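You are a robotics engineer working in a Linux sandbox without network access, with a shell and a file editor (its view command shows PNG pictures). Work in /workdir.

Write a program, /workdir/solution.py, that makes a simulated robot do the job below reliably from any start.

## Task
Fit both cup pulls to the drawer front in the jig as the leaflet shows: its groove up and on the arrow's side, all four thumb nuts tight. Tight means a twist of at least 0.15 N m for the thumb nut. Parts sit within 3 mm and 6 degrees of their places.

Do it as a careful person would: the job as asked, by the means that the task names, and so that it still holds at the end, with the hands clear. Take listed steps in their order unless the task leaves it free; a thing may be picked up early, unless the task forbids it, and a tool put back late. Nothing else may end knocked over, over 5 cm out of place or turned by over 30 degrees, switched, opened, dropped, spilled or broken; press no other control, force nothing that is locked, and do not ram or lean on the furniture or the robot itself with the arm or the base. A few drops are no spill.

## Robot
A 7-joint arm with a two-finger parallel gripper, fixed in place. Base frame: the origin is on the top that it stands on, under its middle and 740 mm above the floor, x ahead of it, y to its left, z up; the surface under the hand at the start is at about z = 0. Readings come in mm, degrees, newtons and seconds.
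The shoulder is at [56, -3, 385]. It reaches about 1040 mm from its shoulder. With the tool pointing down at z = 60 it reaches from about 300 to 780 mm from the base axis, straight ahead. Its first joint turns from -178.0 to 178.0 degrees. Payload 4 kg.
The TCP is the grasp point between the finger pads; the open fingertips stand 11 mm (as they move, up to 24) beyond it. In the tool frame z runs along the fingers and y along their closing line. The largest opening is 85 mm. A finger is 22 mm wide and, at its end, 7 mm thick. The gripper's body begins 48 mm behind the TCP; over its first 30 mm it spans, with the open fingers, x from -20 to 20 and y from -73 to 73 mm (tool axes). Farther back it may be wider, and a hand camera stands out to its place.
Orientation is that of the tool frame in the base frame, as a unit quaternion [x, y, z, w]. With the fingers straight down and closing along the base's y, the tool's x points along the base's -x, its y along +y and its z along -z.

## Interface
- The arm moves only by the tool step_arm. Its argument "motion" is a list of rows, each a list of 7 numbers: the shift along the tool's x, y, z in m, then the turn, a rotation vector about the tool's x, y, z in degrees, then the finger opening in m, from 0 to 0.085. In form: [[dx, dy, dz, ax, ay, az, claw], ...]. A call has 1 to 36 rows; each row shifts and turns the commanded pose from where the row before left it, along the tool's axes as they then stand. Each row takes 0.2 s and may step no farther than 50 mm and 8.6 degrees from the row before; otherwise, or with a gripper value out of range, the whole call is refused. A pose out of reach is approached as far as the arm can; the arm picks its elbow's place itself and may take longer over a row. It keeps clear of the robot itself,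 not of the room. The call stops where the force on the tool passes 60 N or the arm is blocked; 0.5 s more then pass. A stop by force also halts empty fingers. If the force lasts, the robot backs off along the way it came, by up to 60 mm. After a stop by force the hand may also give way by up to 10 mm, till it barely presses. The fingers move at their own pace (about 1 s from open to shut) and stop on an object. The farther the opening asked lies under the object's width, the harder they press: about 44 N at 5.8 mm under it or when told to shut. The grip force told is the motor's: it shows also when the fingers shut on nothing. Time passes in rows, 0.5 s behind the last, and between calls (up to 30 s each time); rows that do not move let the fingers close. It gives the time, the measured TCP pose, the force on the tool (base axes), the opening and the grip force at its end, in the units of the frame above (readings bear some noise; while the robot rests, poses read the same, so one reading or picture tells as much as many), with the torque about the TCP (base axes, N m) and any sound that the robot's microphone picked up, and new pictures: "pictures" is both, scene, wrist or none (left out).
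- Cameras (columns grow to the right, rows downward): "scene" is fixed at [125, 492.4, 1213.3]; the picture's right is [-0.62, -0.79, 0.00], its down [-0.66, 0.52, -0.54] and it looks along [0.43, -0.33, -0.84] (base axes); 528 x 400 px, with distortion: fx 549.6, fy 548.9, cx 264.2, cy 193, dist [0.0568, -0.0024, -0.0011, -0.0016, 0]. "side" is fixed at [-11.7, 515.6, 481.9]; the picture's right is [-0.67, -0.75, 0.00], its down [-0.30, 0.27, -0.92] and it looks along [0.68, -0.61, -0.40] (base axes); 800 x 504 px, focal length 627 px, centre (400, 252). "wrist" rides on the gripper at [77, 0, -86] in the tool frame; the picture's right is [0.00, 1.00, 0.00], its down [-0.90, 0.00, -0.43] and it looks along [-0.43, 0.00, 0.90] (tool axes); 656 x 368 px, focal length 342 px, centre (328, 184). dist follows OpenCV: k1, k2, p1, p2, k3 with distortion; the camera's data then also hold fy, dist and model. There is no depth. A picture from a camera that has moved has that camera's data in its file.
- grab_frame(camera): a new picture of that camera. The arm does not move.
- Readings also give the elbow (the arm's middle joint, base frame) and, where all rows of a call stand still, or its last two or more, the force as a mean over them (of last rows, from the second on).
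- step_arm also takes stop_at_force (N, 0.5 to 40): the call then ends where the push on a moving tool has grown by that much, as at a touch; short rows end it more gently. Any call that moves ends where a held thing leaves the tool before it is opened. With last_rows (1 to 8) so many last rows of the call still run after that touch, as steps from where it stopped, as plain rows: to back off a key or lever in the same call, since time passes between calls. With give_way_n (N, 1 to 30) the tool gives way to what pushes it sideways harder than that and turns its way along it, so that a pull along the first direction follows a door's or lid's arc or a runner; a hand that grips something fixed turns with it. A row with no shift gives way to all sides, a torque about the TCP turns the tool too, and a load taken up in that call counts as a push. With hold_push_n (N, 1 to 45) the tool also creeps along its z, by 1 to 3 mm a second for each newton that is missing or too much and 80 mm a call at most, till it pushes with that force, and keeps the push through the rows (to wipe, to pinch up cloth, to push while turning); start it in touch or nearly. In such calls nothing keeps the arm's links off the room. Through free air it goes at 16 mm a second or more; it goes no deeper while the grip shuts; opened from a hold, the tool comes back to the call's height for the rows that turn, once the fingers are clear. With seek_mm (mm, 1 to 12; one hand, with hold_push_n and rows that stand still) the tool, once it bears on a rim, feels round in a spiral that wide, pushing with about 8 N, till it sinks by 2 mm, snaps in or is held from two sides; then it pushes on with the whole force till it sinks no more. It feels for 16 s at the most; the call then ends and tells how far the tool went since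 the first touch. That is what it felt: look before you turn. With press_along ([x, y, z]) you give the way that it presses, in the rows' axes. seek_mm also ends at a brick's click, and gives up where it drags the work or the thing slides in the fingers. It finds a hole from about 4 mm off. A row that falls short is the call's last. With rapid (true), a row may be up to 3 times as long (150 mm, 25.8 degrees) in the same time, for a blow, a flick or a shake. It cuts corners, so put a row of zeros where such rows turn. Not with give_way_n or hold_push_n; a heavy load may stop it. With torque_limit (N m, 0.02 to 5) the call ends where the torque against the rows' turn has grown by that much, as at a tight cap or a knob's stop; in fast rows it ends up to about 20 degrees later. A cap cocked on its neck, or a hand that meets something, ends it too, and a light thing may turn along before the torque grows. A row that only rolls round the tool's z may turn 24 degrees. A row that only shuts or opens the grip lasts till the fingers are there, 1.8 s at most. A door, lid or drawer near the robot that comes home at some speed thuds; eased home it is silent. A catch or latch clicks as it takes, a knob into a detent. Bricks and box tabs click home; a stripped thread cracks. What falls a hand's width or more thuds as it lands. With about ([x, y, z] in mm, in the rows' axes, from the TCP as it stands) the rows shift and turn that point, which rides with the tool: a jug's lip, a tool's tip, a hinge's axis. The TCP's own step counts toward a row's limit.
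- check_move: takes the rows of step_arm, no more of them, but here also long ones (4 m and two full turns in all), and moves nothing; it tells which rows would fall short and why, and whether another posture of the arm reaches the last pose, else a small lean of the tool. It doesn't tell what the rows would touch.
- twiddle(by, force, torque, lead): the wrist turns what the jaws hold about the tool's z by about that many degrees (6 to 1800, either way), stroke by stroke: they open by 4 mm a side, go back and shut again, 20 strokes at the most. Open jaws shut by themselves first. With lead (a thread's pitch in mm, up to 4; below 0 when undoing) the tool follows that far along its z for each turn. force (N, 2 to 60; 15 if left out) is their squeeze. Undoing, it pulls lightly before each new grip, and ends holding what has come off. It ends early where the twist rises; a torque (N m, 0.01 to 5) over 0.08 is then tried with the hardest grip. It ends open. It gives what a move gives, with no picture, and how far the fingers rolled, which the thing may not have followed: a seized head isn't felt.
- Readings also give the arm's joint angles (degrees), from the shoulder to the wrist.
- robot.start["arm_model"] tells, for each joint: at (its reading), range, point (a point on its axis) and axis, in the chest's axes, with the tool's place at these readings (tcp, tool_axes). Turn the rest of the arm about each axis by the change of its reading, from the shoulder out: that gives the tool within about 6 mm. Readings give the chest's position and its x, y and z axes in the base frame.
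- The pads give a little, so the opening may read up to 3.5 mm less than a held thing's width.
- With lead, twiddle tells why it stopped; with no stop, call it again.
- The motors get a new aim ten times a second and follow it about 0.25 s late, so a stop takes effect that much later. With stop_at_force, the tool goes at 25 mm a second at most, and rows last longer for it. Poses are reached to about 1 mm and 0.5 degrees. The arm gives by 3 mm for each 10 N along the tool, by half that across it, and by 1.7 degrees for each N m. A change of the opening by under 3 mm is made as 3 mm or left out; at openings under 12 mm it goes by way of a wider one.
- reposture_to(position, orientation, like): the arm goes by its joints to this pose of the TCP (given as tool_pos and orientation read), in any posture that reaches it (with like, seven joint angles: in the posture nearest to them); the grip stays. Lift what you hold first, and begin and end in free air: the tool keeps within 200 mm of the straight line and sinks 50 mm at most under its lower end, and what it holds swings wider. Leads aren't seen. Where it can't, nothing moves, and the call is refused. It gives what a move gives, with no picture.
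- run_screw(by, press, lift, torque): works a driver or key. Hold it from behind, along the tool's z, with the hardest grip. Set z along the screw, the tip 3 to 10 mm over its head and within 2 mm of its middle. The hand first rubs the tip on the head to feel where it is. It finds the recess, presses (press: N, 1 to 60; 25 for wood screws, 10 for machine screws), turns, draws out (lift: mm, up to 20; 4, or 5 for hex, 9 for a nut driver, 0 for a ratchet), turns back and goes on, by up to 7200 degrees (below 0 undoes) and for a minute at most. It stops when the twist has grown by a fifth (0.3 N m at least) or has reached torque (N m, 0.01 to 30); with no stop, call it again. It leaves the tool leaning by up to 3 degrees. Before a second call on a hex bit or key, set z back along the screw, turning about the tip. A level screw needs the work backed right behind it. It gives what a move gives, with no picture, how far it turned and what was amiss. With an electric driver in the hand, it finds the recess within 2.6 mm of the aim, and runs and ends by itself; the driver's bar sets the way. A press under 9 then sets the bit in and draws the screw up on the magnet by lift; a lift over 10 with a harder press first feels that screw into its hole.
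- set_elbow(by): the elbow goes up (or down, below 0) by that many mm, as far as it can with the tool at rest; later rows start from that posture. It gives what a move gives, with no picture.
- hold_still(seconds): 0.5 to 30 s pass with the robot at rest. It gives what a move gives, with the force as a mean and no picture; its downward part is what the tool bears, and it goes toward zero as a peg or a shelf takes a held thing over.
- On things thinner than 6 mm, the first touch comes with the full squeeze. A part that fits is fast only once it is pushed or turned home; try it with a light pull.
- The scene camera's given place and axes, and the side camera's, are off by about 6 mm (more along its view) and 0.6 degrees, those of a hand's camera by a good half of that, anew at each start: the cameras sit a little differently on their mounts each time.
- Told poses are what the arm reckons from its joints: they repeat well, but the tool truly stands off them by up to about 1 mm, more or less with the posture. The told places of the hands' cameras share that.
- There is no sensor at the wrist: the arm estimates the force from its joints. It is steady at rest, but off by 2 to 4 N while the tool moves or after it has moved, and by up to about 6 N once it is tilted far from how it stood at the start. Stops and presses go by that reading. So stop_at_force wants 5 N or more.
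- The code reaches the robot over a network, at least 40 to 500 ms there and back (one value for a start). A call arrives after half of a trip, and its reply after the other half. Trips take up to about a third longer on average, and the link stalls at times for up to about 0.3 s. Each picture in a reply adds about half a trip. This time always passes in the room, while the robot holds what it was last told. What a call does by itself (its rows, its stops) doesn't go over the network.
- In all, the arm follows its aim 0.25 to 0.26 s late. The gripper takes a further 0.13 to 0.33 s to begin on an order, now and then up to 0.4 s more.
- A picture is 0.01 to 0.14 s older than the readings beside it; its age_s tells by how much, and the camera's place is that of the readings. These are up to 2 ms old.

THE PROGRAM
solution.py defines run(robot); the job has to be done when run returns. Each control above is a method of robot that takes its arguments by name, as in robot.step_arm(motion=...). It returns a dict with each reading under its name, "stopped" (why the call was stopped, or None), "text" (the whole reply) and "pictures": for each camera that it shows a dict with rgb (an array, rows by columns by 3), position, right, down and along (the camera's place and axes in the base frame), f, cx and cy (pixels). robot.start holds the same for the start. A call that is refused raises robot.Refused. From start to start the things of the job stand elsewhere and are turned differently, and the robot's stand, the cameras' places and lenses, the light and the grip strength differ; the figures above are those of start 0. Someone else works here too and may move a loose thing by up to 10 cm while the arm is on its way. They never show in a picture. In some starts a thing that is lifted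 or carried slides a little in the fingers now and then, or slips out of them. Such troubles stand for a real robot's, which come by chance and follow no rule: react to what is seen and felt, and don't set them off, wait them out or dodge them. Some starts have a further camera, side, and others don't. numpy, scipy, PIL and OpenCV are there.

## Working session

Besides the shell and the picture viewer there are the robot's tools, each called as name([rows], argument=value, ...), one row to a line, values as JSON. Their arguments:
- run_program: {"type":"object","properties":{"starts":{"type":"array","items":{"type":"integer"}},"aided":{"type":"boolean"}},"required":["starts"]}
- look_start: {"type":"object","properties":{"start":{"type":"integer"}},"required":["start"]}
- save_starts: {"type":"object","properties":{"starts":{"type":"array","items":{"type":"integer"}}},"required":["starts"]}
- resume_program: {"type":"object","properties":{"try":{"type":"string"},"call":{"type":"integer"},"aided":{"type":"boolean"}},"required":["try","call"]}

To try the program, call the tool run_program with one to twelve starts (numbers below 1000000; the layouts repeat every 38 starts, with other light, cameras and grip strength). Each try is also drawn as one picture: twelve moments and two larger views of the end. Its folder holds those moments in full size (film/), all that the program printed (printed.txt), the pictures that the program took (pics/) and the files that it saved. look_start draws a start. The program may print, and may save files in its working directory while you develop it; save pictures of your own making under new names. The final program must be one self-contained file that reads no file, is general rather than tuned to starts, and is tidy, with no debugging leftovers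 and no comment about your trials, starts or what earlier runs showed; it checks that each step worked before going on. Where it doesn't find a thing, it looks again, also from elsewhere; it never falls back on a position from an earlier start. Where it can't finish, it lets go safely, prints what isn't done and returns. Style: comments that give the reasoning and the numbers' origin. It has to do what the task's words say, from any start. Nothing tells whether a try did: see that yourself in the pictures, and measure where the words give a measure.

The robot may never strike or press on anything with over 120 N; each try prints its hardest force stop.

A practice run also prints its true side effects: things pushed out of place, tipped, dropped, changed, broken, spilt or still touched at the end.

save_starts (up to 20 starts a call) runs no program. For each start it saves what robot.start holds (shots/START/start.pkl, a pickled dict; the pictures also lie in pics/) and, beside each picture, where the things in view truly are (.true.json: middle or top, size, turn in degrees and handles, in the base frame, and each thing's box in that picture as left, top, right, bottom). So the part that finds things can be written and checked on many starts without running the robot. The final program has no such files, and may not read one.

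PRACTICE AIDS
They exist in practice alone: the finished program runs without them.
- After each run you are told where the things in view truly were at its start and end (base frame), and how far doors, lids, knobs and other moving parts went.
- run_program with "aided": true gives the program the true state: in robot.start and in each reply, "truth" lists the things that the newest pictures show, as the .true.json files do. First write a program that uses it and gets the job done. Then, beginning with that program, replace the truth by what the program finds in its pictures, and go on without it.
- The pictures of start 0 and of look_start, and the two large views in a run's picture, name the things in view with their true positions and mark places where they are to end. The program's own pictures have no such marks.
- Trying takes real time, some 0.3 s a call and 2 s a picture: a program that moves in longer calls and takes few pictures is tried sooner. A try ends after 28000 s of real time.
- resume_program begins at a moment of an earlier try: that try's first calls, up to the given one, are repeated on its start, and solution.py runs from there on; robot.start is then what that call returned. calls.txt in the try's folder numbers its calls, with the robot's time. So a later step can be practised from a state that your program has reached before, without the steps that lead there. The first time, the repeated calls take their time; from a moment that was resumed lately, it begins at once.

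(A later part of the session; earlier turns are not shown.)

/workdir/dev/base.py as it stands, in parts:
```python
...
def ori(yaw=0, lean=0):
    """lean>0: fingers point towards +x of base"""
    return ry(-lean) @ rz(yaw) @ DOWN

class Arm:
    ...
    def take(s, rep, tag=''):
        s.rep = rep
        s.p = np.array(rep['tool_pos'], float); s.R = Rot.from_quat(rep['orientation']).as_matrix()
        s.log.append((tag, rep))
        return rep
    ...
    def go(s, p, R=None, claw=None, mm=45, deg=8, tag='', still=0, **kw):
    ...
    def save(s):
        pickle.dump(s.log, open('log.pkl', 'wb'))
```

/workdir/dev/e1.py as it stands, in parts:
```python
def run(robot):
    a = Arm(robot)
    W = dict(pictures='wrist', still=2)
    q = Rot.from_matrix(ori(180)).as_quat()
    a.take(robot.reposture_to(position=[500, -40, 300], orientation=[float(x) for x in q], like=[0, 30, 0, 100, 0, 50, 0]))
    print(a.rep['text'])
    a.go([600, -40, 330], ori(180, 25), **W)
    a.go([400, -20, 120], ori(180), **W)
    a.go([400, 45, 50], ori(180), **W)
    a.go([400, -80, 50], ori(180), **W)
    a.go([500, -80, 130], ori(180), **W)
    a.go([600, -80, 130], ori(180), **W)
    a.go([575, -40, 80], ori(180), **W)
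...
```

View /workdir/v/a.png

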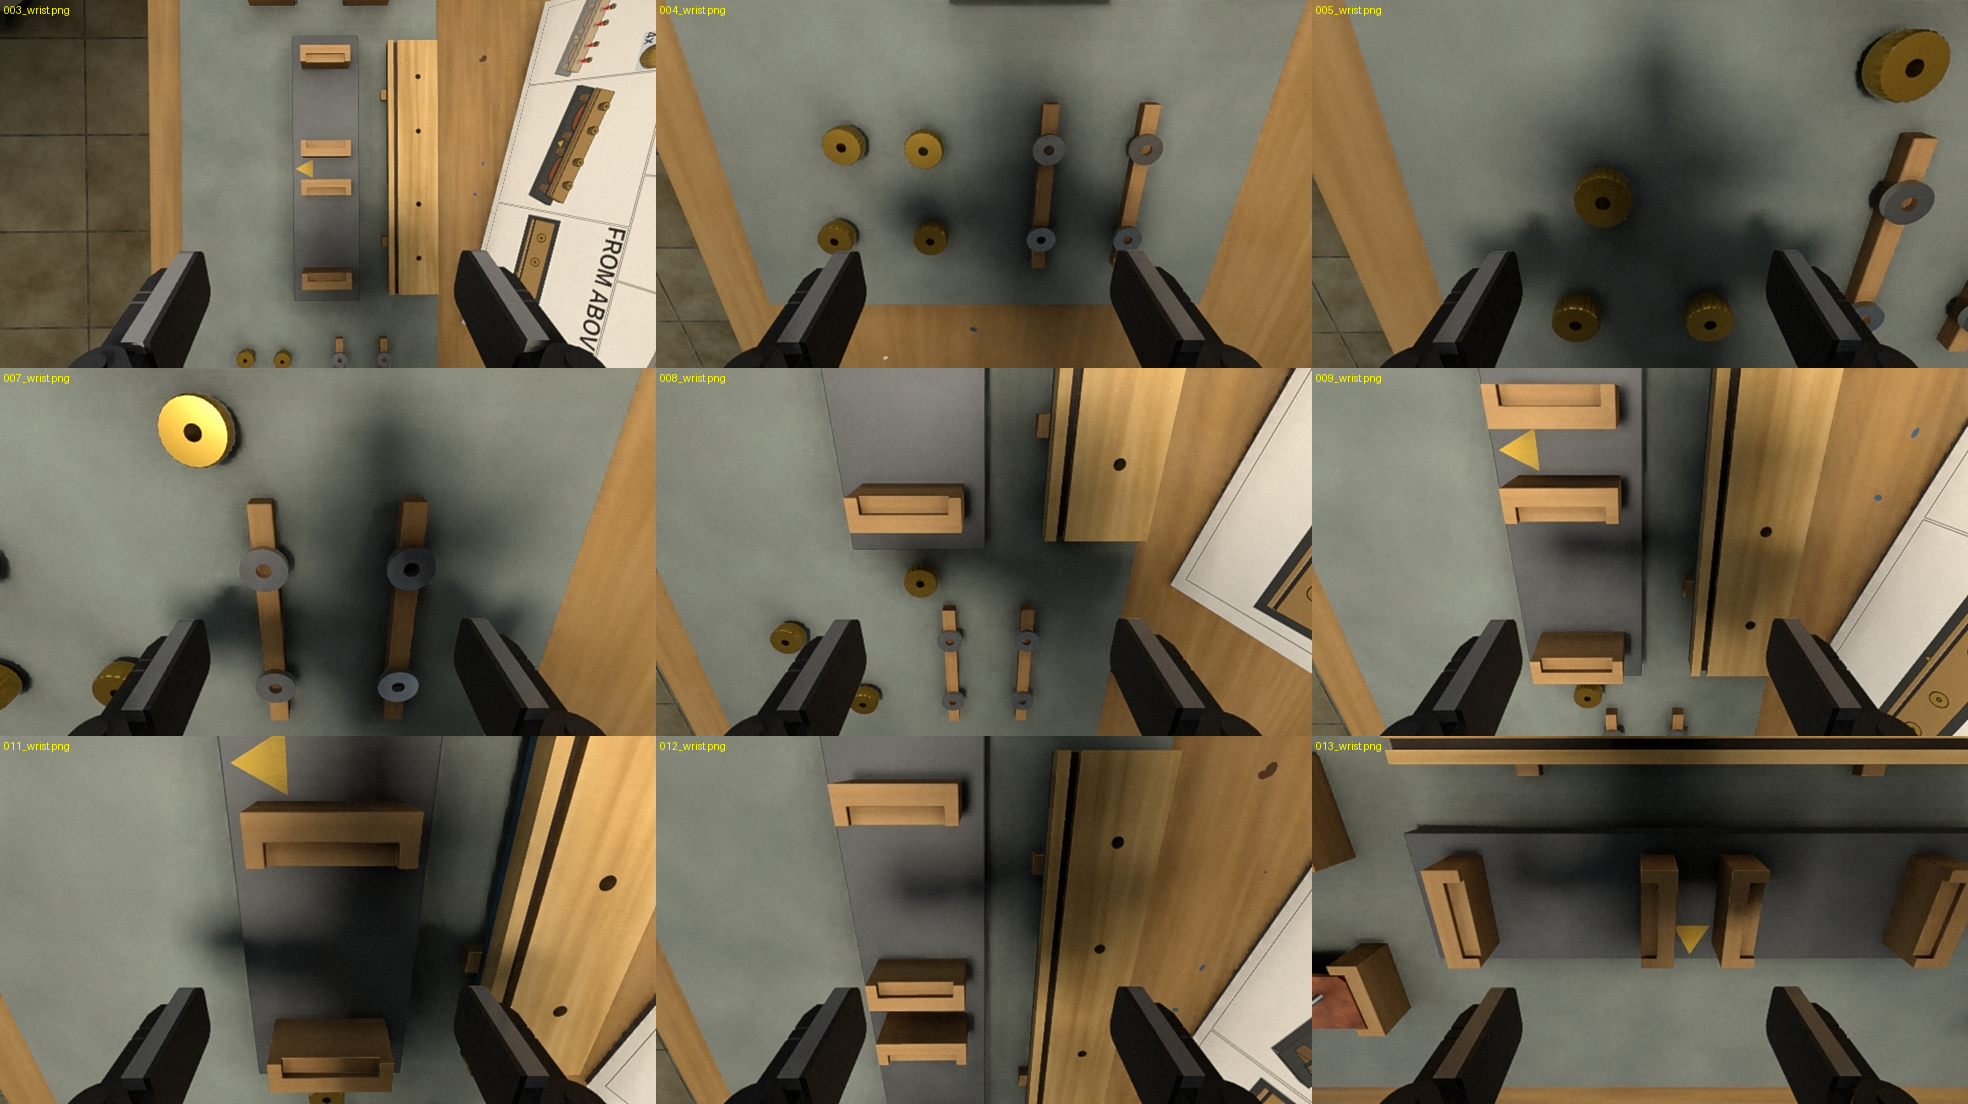

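View /workdir/v/b.png

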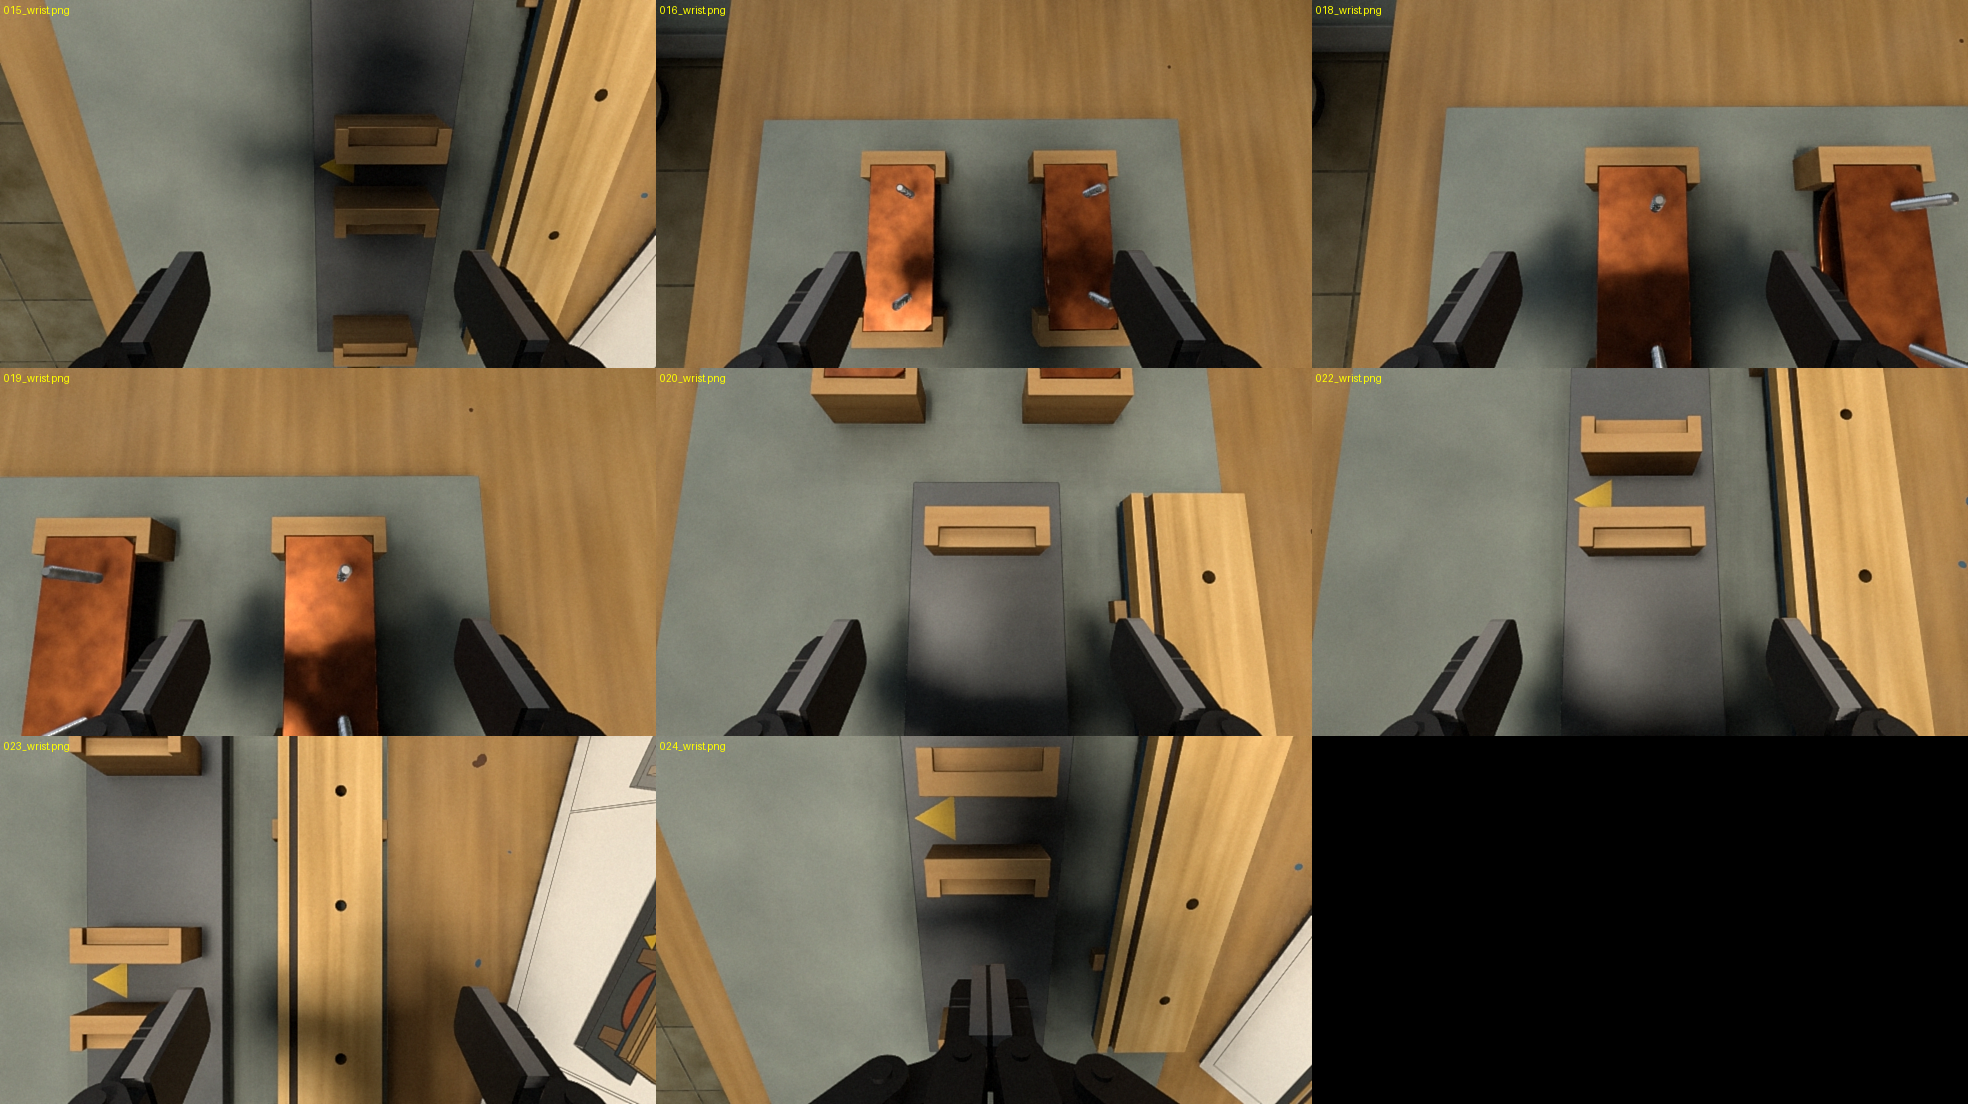

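```bash
cd /workdir; cat > dev/ortho.py <<'EOF'
import json, numpy as np, cv2
from PIL import Image
def load(run,n,cam='wrist'):
    d=json.load(open(f'{run}/pics/{n:03d}_{cam}.json')); d['rgb']=np.array(Image.open(f'{run}/pics/{n:03d}_{cam}.png').convert('RGB')); return d
def ortho(d,x0,x1,y0,y1,z,s=6,grid=10):
    X,Y=np.meshgrid(np.arange(x0,x1,1/s),np.arange(y1,y0,-1/s))
    P=np.stack([X,Y,np.full_like(X,z)],-1)-d['position']
    w=P@d['along']; u=d['cx']-.5+d['f']*(P@d['right'])/w; v=d['cy']-.5+d['f']*(P@d['down'])/w
    im=cv2.remap(d['rgb'],u.astype('f'),v.astype('f'),cv2.INTER_CUBIC)
    for x in range(int(np.ceil(x0/grid))*grid,int(x1),grid):
        c=int((x-x0)*s); im[::4,c]=(0,255,255); cv2.putText(im,str(x),(c,10),0,.35,(255,255,255))
    for y in range(int(np.ceil(y0/grid))*grid,int(y1),grid):
        r=min(int((y1-y)*s),im.shape[0]-1); im[r,::4]=(0,255,255); cv2.putText(im,str(y),(0,r),0,.35,(255,255,255))
    return im
EOF
cd dev; python3 -c "
from ortho import *
r='../runs/005_start2'
a=ortho(load(r,22),560,720,-90,10,54,5)
b=ortho(load(r,20),700,860,-90,10,54,5)
c=ortho(load(r,16),835,995,-25,75,38,5)
d=ortho(load(r,23),620,780,-190,-90,35,5)
Image.fromarray(np.vstack([np.hstack([a,b]),np.hstack([c,d])])).save('../v/a.png')
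"
```

```text
(no output)
```

View /workdir/v/a.png

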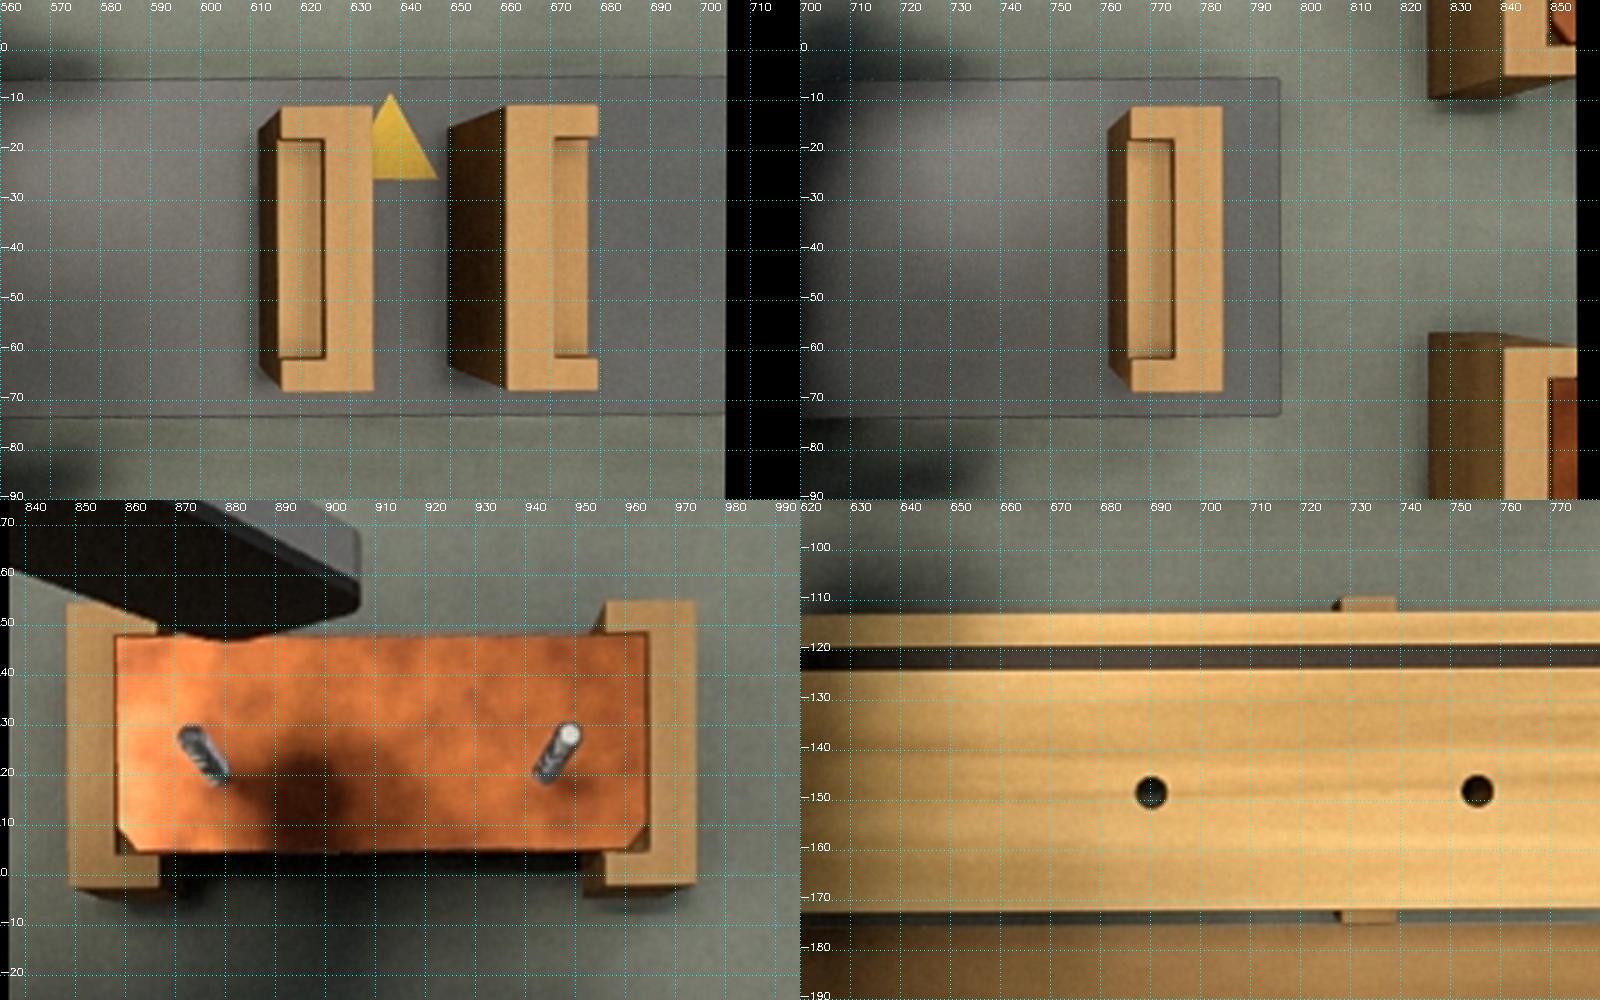

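```bash
cd /workdir; cat > dev/e2.py <<'EOF'
def run(robot):
    a = Arm(robot)
    q = Rot.from_matrix(ori(180)).as_quat()
    a.take(robot.reposture_to(position=[600, 70, 200], orientation=[float(x) for x in q], like=[0, 30, 0, 100, 0, 50, 0]))
    a.go([600, 70, 60], ori(180), claw=18, still=3)
    def st(L, tag='', **k):
        a.take(robot.step_arm(motion=[[d[0]/1000, d[1]/1000, d[2]/1000, 0, 0, d[3] if len(d)>3 else 0, a.claw/1000] for d in L], pictures='none', **k))
        print(tag, a.rep['time'], a.p, np.round(Rot.from_matrix(a.R @ ori(180).T).as_rotvec(degrees=True), 2), a.rep['contact_force'], a.rep['joint angles'], a.rep['stopped'] or '')
    Z = [0,0,0]
    for i in range(14): st([[0, 0.2, 0], Z], 'y+.2')
    for i in range(14): st([[0, -0.2, 0], Z], 'y-.2')
    for i in range(5): st([[0, 0, -4], [0, 0, 4], Z], 'updown')
    for i in range(8): st([[0, 0.15, -4], [0, 0, 4], Z], 'updown y+.15')
    for i in range(8): st([[0.15, 0, -4], [0, 0, 4], Z], 'updown x+.15')
    for i in range(4): st([[0, 0, 0, 0.15], Z], 'roll .15')
    for i in range(4): st([[0, 0, 2], Z], 'down 2')
    st([[0, 0, 3]]*12, 'touch', stop_at_force=6); print(a.rep['text'])
    st([Z, Z], 'zero')
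    for i in range(4): st([[0, 0, 1], Z], 'push 1')
    for i in range(7): st([[0, 0, -1], Z], 'back 1')
    st([[0, 0, 0.5]]*20, 'touch', stop_at_force=6)
    st([[0, 0, -10], Z], 'back 10')
    st([[0, 0, 1]]*20, 'touch', stop_at_force=5)
    st([Z]*8, 'hold', hold_push_n=5); print(a.rep['text'])
    st([[0, 0, -10], Z], 'back 10')
    a.save()
EOF
cat dev/base.py dev/e2.py > solution.py
```

```text
(no output)
```

run_program(starts=[2], aided=true)

```text
start 2: the program ran to its end; ended at 97 s after 77 calls; force stops 0; side effects: none; picture: runs/006_start2/film.png
truly, at the start (base frame, mm): drawer front middle [650.0, -143.0, 27.0], turned -180.0 degrees; copper cup pull middle [915.0, -90.0, 41.0], turned -180.0 degrees; copper cup pull middle [915.0, 25.0, 41.0], turned -180.0 degrees; thick washer middle [415.0, -110.0, 19.0], turned -180.0 degrees; thick washer middle [355.0, -110.0, 19.0], turned -180.0 degrees; thick washer middle [415.0, -55.0, 19.0], turned -180.0 degrees; thick washer middle [355.0, -55.0, 19.0], turned -180.0 degrees; thumb nut middle [415.0, 15.0, 16.0], turned 180.0 degrees; thumb nut middle [355.0, 15.0, 16.0], turned 180.0 degrees; thumb nut middle [417.0, 60.0, 16.0], turned 44.0 degrees; thumb nut middle [355.0, 75.0, 16.0], turned 180.0 degrees; pull jig middle [650.0, -40.0, 32.0], turned -180.0 degrees; drawer project board middle [650.0, -20.0, 19.0], turned -180.0 degrees
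truly, at the end (base frame, mm): drawer front middle [650.0, -143.0, 27.0], turned 180.0 degrees; copper cup pull middle [915.0, -90.0, 41.0], turned -180.0 degrees; copper cup pull middle [915.0, 25.0, 41.0], turned 180.0 degrees; thick washer middle [415.0, -110.0, 19.0], turned 180.0 degrees; thick washer middle [355.0, -110.0, 19.0], turned 180.0 degrees; thick washer middle [415.0, -55.0, 19.0], turned 180.0 degrees; thick washer middle [355.0, -55.0, 19.0], turned -180.0 degrees; thumb nut middle [415.0, 15.0, 16.0], turned 180.0 degrees; thumb nut middle [355.0, 15.0, 16.0], turned 180.0 degrees; thumb nut middle [417.0, 60.0, 16.0], turned 44.0 degrees; thumb nut middle [355.0, 75.0, 16.0], turned 180.0 degrees; drawer project board middle [650.0, -20.0, 19.0], turned 180.0 degrees; pull jig middle [650.0, -40.0, 32.0], turned 180.0 degrees; drawer leaflet middle [632.0, -358.0, 133.0], turned 165.0 degrees
[0.7, 3.3, 0.8] [12.8, 59.5, 9.7, 85.5, -14.0, 35.9, 3.2] 
push 1 77.6 [600.9  68.3  32.8] [-0.23 -0.11 -0.46] [-0.6, 2.7, 3.4] [12.8, 59.6, 9.7, 85.4, -14.0, 36.1, 3.1] 
push 1 78.7 [601.   68.3  32.7] [-0.11 -0.11 -0.46] [-1.3, 2.5, 5.1] [12.7, 59.6, 9.7, 85.3, -14.0, 36.1, 3.2] 
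push 1 79.7 [601.1  68.3  32.8] [-0.11 -0.11 -0.46] [-1.8, 2.2, 5.7] [12.7, 59.6, 9.7, 85.3, -14.0, 36.2, 3.2] 
back 1 80.7 [601.1  68.2  32.7] [-0.11 -0.11 -0.34] [-1.2, 2.4, 5.2] [12.7, 59.7, 9.7, 85.3, -14.0, 36.2, 3.2] 
back 1 81.7 [601.1  68.2  32.8] [-0.23 -0.11 -0.34] [-0.6, 2.5, 3.7] [12.7, 59.6, 9.7, 85.3, -14.0, 36.1, 3.2] 
back 1 82.7 [601.1  68.2  32.9] [-0.23 -0.11 -0.34] [0.0, 2.6, 1.9] [12.7, 59.6, 9.7, 85.3, -14.0, 36.1, 3.1] 
back 1 83.8 [601.   68.1  33. ] [-0.23 -0.23 -0.46] [0.4, 2.5, -0.2] [12.8, 59.6, 9.8, 85.4, -14.0, 36.1, 3.1] 
back 1 84.8 [601.   67.6  33.7] [-0.34 -0.23 -0.34] [0.8, 0.2, -0.6] [12.9, 59.5, 9.8, 85.5, -13.9, 36.1, 3.1] 
back 1 85.8 [600.8  67.8  34.7] [-0.34 -0.23 -0.34] [-0.3, 1.1, -2.5] [12.9, 59.3, 9.8, 85.6, -13.9, 36.1, 3.1] 
back 1 86.9 [600.6  67.9  35.6] [-0.34 -0.23 -0.34] [-0.7, 0.3, -1.8] [12.9, 59.2, 9.9, 85.6, -13.9, 36.2, 3.0] 
touch 90.1 [601.   67.9  33.2] [-0.34 -0.11 -0.34] [-0.3, -0.4, 0.3] [12.8, 59.6, 9.8, 85.4, -13.9, 36.1, 3.1] stopped in row 13: the force on the tool changed by as much as was asked; the commanded pose now lies on the row's line, as far along as the tool got
back 10 91.1 [600.3  68.   43.3] [-0.34 -0.23 -0.34] [0.7, -2.5, -2.3] [13.0, 58.4, 10.0, 85.8, -13.7, 36.8, 2.9] 
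touch 94.1 [600.3  68.   32.9] [-0.34 -0.23 -0.34] [-0.6, 0.8, 0.6] [12.8, 59.5, 9.7, 85.5, -13.8, 36.0, 3.0] stopped in row 12: the force on the tool changed by as much as was asked; the commanded pose now lies on the row's line, as far along as the tool got
hold 96.3 [600.4  68.   32.7] [-0.23 -0.11 -0.34] [-2.2, 0.6, 5.5] [12.7, 59.6, 9.6, 85.5, -13.8, 36.0, 3.1] 
time: 96.3
tool_pos: [600.4, 68.0, 32.7]
orientation: [1.0, -0.003, 0.001, 0.002]
contact_force: [-2.2, 0.6, 5.5]
mean force: [-2.07, 0.6, 4.82]
torque: [0.06, -0.04, -0.05]
grip_width: 18.0
gripper_force: 0.0
joint angles: [12.7, 59.6, 9.6, 85.5, -13.8, 36.0, 3.1]
elbow: [416.0, 74.0, 596.7]
joints allow a turn about the tool's z of: [210.0, -230.0]
chest position: [-0.1, 0.1, 384.8]
chest axes: [[1.0, 0.0, 0.0001], [0.0, 1.0, 0.0], [-0.0001, 0.0, 1.0]]
back 10 97.3 [600.8  67.8  40.3] [-0.34 -0.23 -0.34] [-1.0, -1.3, -0.4] [12.9, 58.7, 9.8, 85.6, -13.6, 36.7, 2.9]
```

```bash
cd /workdir; R=$(ls -d runs/* | tail -1); grep -v '^\(chest\|elbow\|orient\|torque\|grip\)' $R/printed.txt | cut -c1-150 | sed 's/, / /g' | head -64
```

```text
 t 9.6 p [599.9  69.1  59.7] err [-0.1 -0.9 -0.3] [-0.34 -0.23  0.11] F [-0.2 -1.0 -1.4] T [0.24 -0.05 -0.23] w 18.0 0.2 q [13.5 56.6 10.8 86.0
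y+.2 10.7 [600.1  69.1  60. ] [-0.34 -0.23  0.11] [-0.3 -1.0 -1.4] [13.5 56.6 10.8 86.0 -14.0 38.6 3.5] 
y+.2 11.7 [600.1  69.1  59.9] [-0.34 -0.23  0.11] [-0.3 -1.0 -1.4] [13.5 56.6 10.8 86.0 -14.0 38.6 3.5] 
y+.2 12.7 [600.1  69.1  59.9] [-0.34 -0.23  0.11] [-0.3 -1.0 -1.4] [13.5 56.6 10.8 86.0 -14.0 38.6 3.5] 
y+.2 13.7 [599.5  68.1  60.1] [-0.34 -0.23  0.11] [0.5 -2.0 -0.8] [13.4 56.5 10.7 86.1 -14.0 38.5 3.6] 
y+.2 14.7 [599.5  68.1  60. ] [-0.34 -0.23  0.11] [0.4 -2.1 -0.8] [13.4 56.5 10.8 86.1 -14.0 38.5 3.6] 
y+.2 15.7 [600.4  67.4  59.8] [-0.34 -0.23  0.11] [1.0 -0.4 -1.5] [13.3 56.6 10.8 85.9 -14.0 38.6 3.7] 
y+.2 16.7 [600.3  67.5  59.9] [-0.34 -0.23  0.11] [0.9 -0.4 -1.5] [13.4 56.6 10.8 86.0 -14.0 38.6 3.7] 
y+.2 17.8 [600.3  67.5  59.9] [-0.34 -0.23  0.11] [0.9 -0.3 -1.5] [13.4 56.6 10.8 86.0 -14.0 38.6 3.7] 
y+.2 18.8 [600.3  67.5  59.9] [-0.34 -0.23  0.11] [0.8 -0.4 -1.4] [13.4 56.6 10.8 86.0 -14.0 38.6 3.7] 
y+.2 19.8 [599.9  66.6  60.1] [-0.34 -0.23  0.11] [0.7 0.5 -0.5] [13.3 56.5 10.7 86.1 -14.0 38.5 3.8] 
y+.2 20.8 [599.9  66.6  60. ] [-0.34 -0.23  0.11] [0.7 0.6 -0.6] [13.3 56.6 10.7 86.1 -14.0 38.5 3.8] 
y+.2 21.9 [599.9  66.6  60. ] [-0.34 -0.23  0.11] [0.7 0.6 -0.5] [13.3 56.6 10.7 86.1 -14.0 38.5 3.8] 
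y+.2 22.9 [599.9  66.6  60. ] [-0.34 -0.23  0.11] [0.7 0.6 -0.5] [13.3 56.6 10.7 86.1 -14.0 38.5 3.8] 
y+.2 23.9 [599.9  66.6  60. ] [-0.34 -0.23  0.11] [0.7 0.5 -0.5] [13.3 56.6 10.7 86.1 -14.0 38.5 3.8] 
y-.2 24.9 [599.9  66.6  60. ] [-0.34 -0.23  0.11] [0.8 0.6 -0.5] [13.3 56.6 10.7 86.1 -14.0 38.5 3.8] 
y-.2 26.0 [599.9  66.6  60. ] [-0.34 -0.23  0.11] [0.8 0.5 -0.4] [13.3 56.6 10.7 86.1 -14.0 38.5 3.8] 
y-.2 27.0 [599.9  66.6  60. ] [-0.34 -0.23  0.11] [0.7 0.5 -0.4] [13.3 56.6 10.7 86.1 -14.0 38.5 3.8] 
y-.2 28.0 [599.8  66.6  60. ] [-0.34 -0.23  0.11] [0.8 0.6 -0.5] [13.3 56.6 10.7 86.1 -14.0 38.5 3.8] 
y-.2 29.0 [599.9  66.6  60. ] [-0.34 -0.23  0.11] [0.8 0.6 -0.4] [13.3 56.6 10.7 86.1 -14.0 38.5 3.8] 
y-.2 30.0 [600.4  67.7  60.1] [-0.34 -0.23  0.11] [0.2 1.8 -2.0] [13.4 56.6 10.8 86.0 -14.0 38.6 3.7] 
y-.2 31.0 [600.4  67.6  60.1] [-0.34 -0.23  0.11] [0.2 1.7 -2.0] [13.3 56.6 10.7 86.0 -14.0 38.6 3.7] 
y-.2 32.0 [600.4  67.6  60.1] [-0.34 -0.23  0.11] [0.3 1.8 -2.0] [13.3 56.6 10.7 86.0 -14.0 38.6 3.7] 
y-.2 33.1 [600.4  67.6  60.1] [-0.34 -0.23  0.11] [0.3 1.7 -2.0] [13.3 56.6 10.7 86.0 -14.0 38.6 3.7] 
y-.2 34.1 [600.4  67.6  60.1] [-0.34 -0.23  0.11] [0.2 1.7 -2.0] [13.3 56.6 10.7 86.0 -14.0 38.6 3.7] 
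y-.2 35.1 [600.2  68.2  60.1] [-0.34 -0.23  0.11] [-0.2 -0.3 -2.6] [13.4 56.6 10.8 86.0 -14.0 38.6 3.6] 
y-.2 36.2 [600.3  68.   60. ] [-0.34 -0.23  0.11] [-0.3 -0.1 -2.5] [13.4 56.6 10.7 86.0 -14.0 38.6 3.6] 
y-.2 37.2 [600.3  68.   60. ] [-0.34 -0.23  0.11] [-0.2 -0.2 -2.6] [13.4 56.6 10.7 86.0 -14.0 38.6 3.6] 
y-.2 38.2 [599.7  69.2  59.6] [-0.34 -0.23  0.11] [-1.5 0.2 -1.7] [13.6 56.6 10.8 86.0 -14.0 38.5 3.5] 
updown 39.4 [600.1  69.   60. ] [-0.34 -0.23  0.11] [0.2 -0.2 -0.4] [13.5 56.6 10.7 86.0 -13.9 38.6 3.5] 
updown 40.7 [600.2  68.9  59.4] [-0.34 -0.23  0.11] [-0.3 -0.5 -0.8] [13.5 56.6 10.7 85.9 -13.9 38.6 3.5] 
updown 41.9 [599.9  68.8  59.9] [-0.34 -0.23  0.11] [0.3 0.0 -1.5] [13.5 56.6 10.7 86.0 -13.9 38.6 3.5] 
updown 43.1 [600.3  68.8  60.6] [-0.34 -0.23  0.11] [-0.3 -0.6 -0.5] [13.5 56.5 10.7 85.9 -13.9 38.7 3.4] 
updown 44.3 [600.1  68.7  60.4] [-0.34 -0.23  0.11] [0.2 -1.3 -1.1] [13.4 56.5 10.7 86.0 -13.9 38.6 3.4] 
updown y+.15 45.7 [599.8  68.6  60.1] [-0.34 -0.23  0.11] [1.6 1.4 0.0] [13.4 56.6 10.6 86.0 -13.8 38.5 3.4] 
updown y+.15 46.9 [600.1  68.6  60. ] [-0.34 -0.23  0.11] [-0.2 -1.6 -1.4] [13.4 56.6 10.6 85.9 -13.8 38.6 3.4] 
updown y+.15 48.1 [600.   68.5  60. ] [-0.34 -0.23  0.11] [-0.4 -0.3 -2.2] [13.4 56.6 10.6 86.0 -13.8 38.6 3.4] 
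updown y+.15 49.3 [600.1  68.5  60.1] [-0.34 -0.23  0.11] [1.3 -0.7 -1.3] [13.4 56.6 10.6 85.9 -13.8 38.6 3.4] 
updown y+.15 50.5 [600.3  68.4  60.4] [-0.34 -0.23  0.11] [-0.1 0.3 0.8] [13.4 56.6 10.6 85.9 -13.7 38.6 3.4] 
updown y+.15 51.8 [600.2  68.1  59.9] [-0.34 -0.23  0.11] [-1.7 0.4 -2.3] [13.3 56.6 10.6 86.0 -13.7 38.5 3.4] 
updown y+.15 53.0 [600.5  68.2  59.9] [-0.34 -0.23  0.11] [-1.9 0.2 -0.9] [13.3 56.6 10.5 85.9 -13.7 38.6 3.4] 
updown y+.15 54.2 [600.   68.6  59.8] [-0.34 -0.23  0.11] [1.3 -1.1 -2.1] [13.4 56.6 10.5 86.0 -13.7 38.5 3.3] 
updown x+.15 55.4 [600.3  68.4  59.9] [-0.34 -0.23  0.11] [0.4 -1.8 -2.5] [13.3 56.6 10.5 85.9 -13.6 38.6 3.3] 
updown x+.15 56.6 [600.1  67.7  60.3] [-0.34 -0.23  0.11] [-0.5 0.4 -1.5] [13.2 56.5 10.5 86.0 -13.6 38.6 3.4] 
updown x+.15 57.8 [600.3  67.8  60.1] [-0.34 -0.23  0.11] [0.2 -0.2 -0.4] [13.2 56.6 10.5 86.0 -13.6 38.6 3.4] 
updown x+.15 59.1 [600.6  68.2  60. ] [-0.34 -0.23  0.11] [-0.2 1.4 -0.8] [13.2 56.6 10.5 85.9 -13.6 38.6 3.3] 
updown x+.15 60.3 [600.8  68.1  60.2] [-0.34 -0.23  0.11] [0.1 -0.6 -1.8] [13.2 56.6 10.5 85.9 -13.6 38.6 3.3] 
updown x+.15 61.5 [600.8  68.2  60.3] [-0.34 -0.23  0.11] [-0.4 -1.2 0.1] [13.2 56.6 10.4 85.9 -13.5 38.6 3.3] 
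updown x+.15 62.7 [601.   68.2  60.6] [-0.34 -0.23  0.11] [-0.2 -0.4 -1.6] [13.2 56.6 10.4 85.8 -13.5 38.7 3.2] 
updown x+.15 63.9 [601.2  68.3  60.3] [-0.34 -0.23  0.11] [0.8 -0.6 -1.5] [13.2 56.6 10.4 85.8 -13.5 38.7 3.2] 
roll .15 65.0 [601.   68.2  60.2] [-0.34 -0.23 -0.34] [-0.8 -1.1 -0.2] [13.3 56.6 10.5 85.8 -13.6 38.7 2.8] 
roll .15 66.0 [601.   68.2  60.2] [-0.34 -0.23 -0.34] [-0.8 -1.2 -0.3] [13.3 56.6 10.5 85.8 -13.6 38.7 2.8] 
roll .15 67.0 [601.   68.2  60.2] [-0.34 -0.23 -0.34] [-0.9 -1.1 -0.3] [13.3 56.6 10.5 85.8 -13.6 38.7 2.8] 
roll .15 68.0 [601.   68.2  60.2] [-0.34 -0.23 -0.34] [-0.8 -1.1 -0.3] [13.3 56.6 10.5 85.8 -13.6 38.7 2.8] 
down 2 69.0 [600.9  68.   58. ] [-0.34 -0.23 -0.34] [1.4 -2.1 -1.8] [13.2 56.8 10.5 85.8 -13.7 38.5 2.9] 
down 2 70.1 [600.8  67.9  55.9] [-0.34 -0.23 -0.34] [0.3 -1.3 -2.2] [13.2 57.1 10.4 85.8 -13.7 38.3 2.9] 
down 2 71.1 [600.9  68.1  53.9] [-0.34 -0.23 -0.34] [-0.2 -0.7 1.0] [13.2 57.3 10.4 85.8 -13.7 38.1 2.9] 
down 2 72.1 [601.   68.2  51.9] [-0.34 -0.23 -0.34] [-1.6 0.8 -0.2] [13.2 57.5 10.3 85.7 -13.8 37.9 2.9] 
touch 74.5 [600.9  68.6  33. ] [-0.23 -0.11 -0.34] [-0.6 1.2 -0.4] [12.9 59.6 9.8 85.4 -14.0 36.2 3.1] stopped in row 9: the force on the tool
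time: 74.5
tool_pos: [600.9 68.6 33.0]
contact_force: [-0.6 1.2 -0.4]
joint angles: [12.9 59.6 9.8 85.4 -14.0 36.2 3.1]
joints allow a turn about the tool's z of: [210.0 -230.0]
```

```bash
cd /workdir; cat > dev/e3.py <<'EOF'
def run(robot):
    a = Arm(robot)
    W = dict(pictures='wrist', still=2)
    fr = [t for t in robot.start['truth'] if t['name'] == 'drawer front'][0]['centre']
    jx, jy = fr[0], fr[1] + 103
    a.go([a.p[0], a.p[1], 380])
    q = Rot.from_matrix(ori(180, 25)).as_quat()
    a.take(robot.reposture_to(position=[600, 0, 380], orientation=[float(x) for x in q], like=[0, 20, 0, 100, 0, 35, 0]))
    a.go([600, 0, 360], ori(180, 25), tag='over', **W)
    a.go([jx - 10, jy, 200], ori(180), tag='c0', **W)
    a.go([jx, jy, 150], ori(90), tag='c1', **W)
    a.go([jx, jy, 150], ori(180), tag='c2', **W)
    a.go([jx, jy, 150], ori(270), tag='c3', **W)
    a.go([jx, jy, 150], ori(180))
    a.go([jx - 75, jy, 125], ori(180, 35), tag='near', **W)
    a.go([jx + 75, jy, 125], ori(180, 35), tag='far', **W)
    a.go([jx + 240, jy + 10, 190], ori(180, 35), tag='pulls', **W)
    a.go([jx + 250, jy + 65, 115], ori(180, 35), tag='pullL', **W)
    a.go([jx + 250, jy - 50, 115], ori(180, 35), tag='pullR', **W)
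    a.go([jx - 10, jy - 80, 220], ori(180, 15), tag='front', **W)
    a.go([jx - 270, jy + 20, 190], ori(180, 15), tag='small', **W)
    a.go([jx - 235, jy - 15, 70], ori(180), tag='washer', **W)
    a.go([jx - 235, jy + 55, 70], ori(180), tag='nut', **W)
    a.go([jx - 200, jy + 100, 70], ori(180), claw=30, tag='w30', **W)
    a.save()
EOF
cat dev/base.py dev/e3.py > solution.py; python3 -c "
import pickle,numpy as np
from scipy.spatial.transform import Rotation as Rot
for i in range(8):
    s=pickle.load(open(f'shots/{i}/start.pkl','rb')); R=Rot.from_quat(s['orientation']).as_matrix(); w=s['pictures']['wrist']
    print(np.round(R.T@(w['position']-s['tool_pos']),1),np.round(R.T@w['right'],3),np.round(R.T@w['along'],4),w['f'],w['cx'],w['cy'], s['joint angles'])
"
```

```text
[ 77.5   0.6 -86.1] [0.002 1.    0.   ] [-4.313e-01  3.000e-04  9.023e-01] 341.9 328.0 184.0 [-50.9, 22.9, 3.1, 92.7, -1.4, 64.4, -125.8]
[ 77.7   1.3 -86. ] [0.    1.    0.003] [-0.4294 -0.0022  0.9032] 341.9 328.0 184.0 [-32.8, 16.7, 11.1, 95.7, -3.4, 67.9, -135.2]
[ 77.2   1.5 -86. ] [ 0.002  1.    -0.001] [-0.4298  0.0015  0.9029] 341.9 328.0 184.0 [7.0, 34.9, -32.6, 84.5, 19.7, 66.4, 137.2]
[ 77.7   0.4 -86.1] [-0.     1.    -0.001] [-4.309e-01  7.000e-04  9.024e-01] 341.9 328.0 184.0 [45.6, 21.1, -8.0, 101.5, 3.4, 57.6, 125.1]
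[ 76.   -0.6 -86.3] [ 0.001  1.    -0.   ] [-4.293e-01  6.000e-04  9.032e-01] 341.9 328.0 184.0 [-53.2, 19.2, 4.9, 97.4, -1.8, 63.5, -121.3]
[ 78.   -0.3 -86.2] [0.001 1.    0.   ] [-4.305e-01  2.000e-04  9.025e-01] 341.9 328.0 184.0 [5.3, 34.1, -32.6, 86.9, 19.5, 64.7, 138.2]
[ 77.1   1.5 -86.2] [ 0.  1. -0.] [-4.300e-01  2.000e-04  9.028e-01] 341.9 328.0 184.0 [-24.9, 33.7, -58.4, 93.1, 30.1, 70.4, 140.4]
[ 78.3  -0.8 -85.5] [-0.001  1.     0.001] [-0.431  -0.0013  0.9023] 341.9 328.0 184.0 [-46.3, 19.8, 5.1, 99.0, -2.0, 61.3, -128.0]
```

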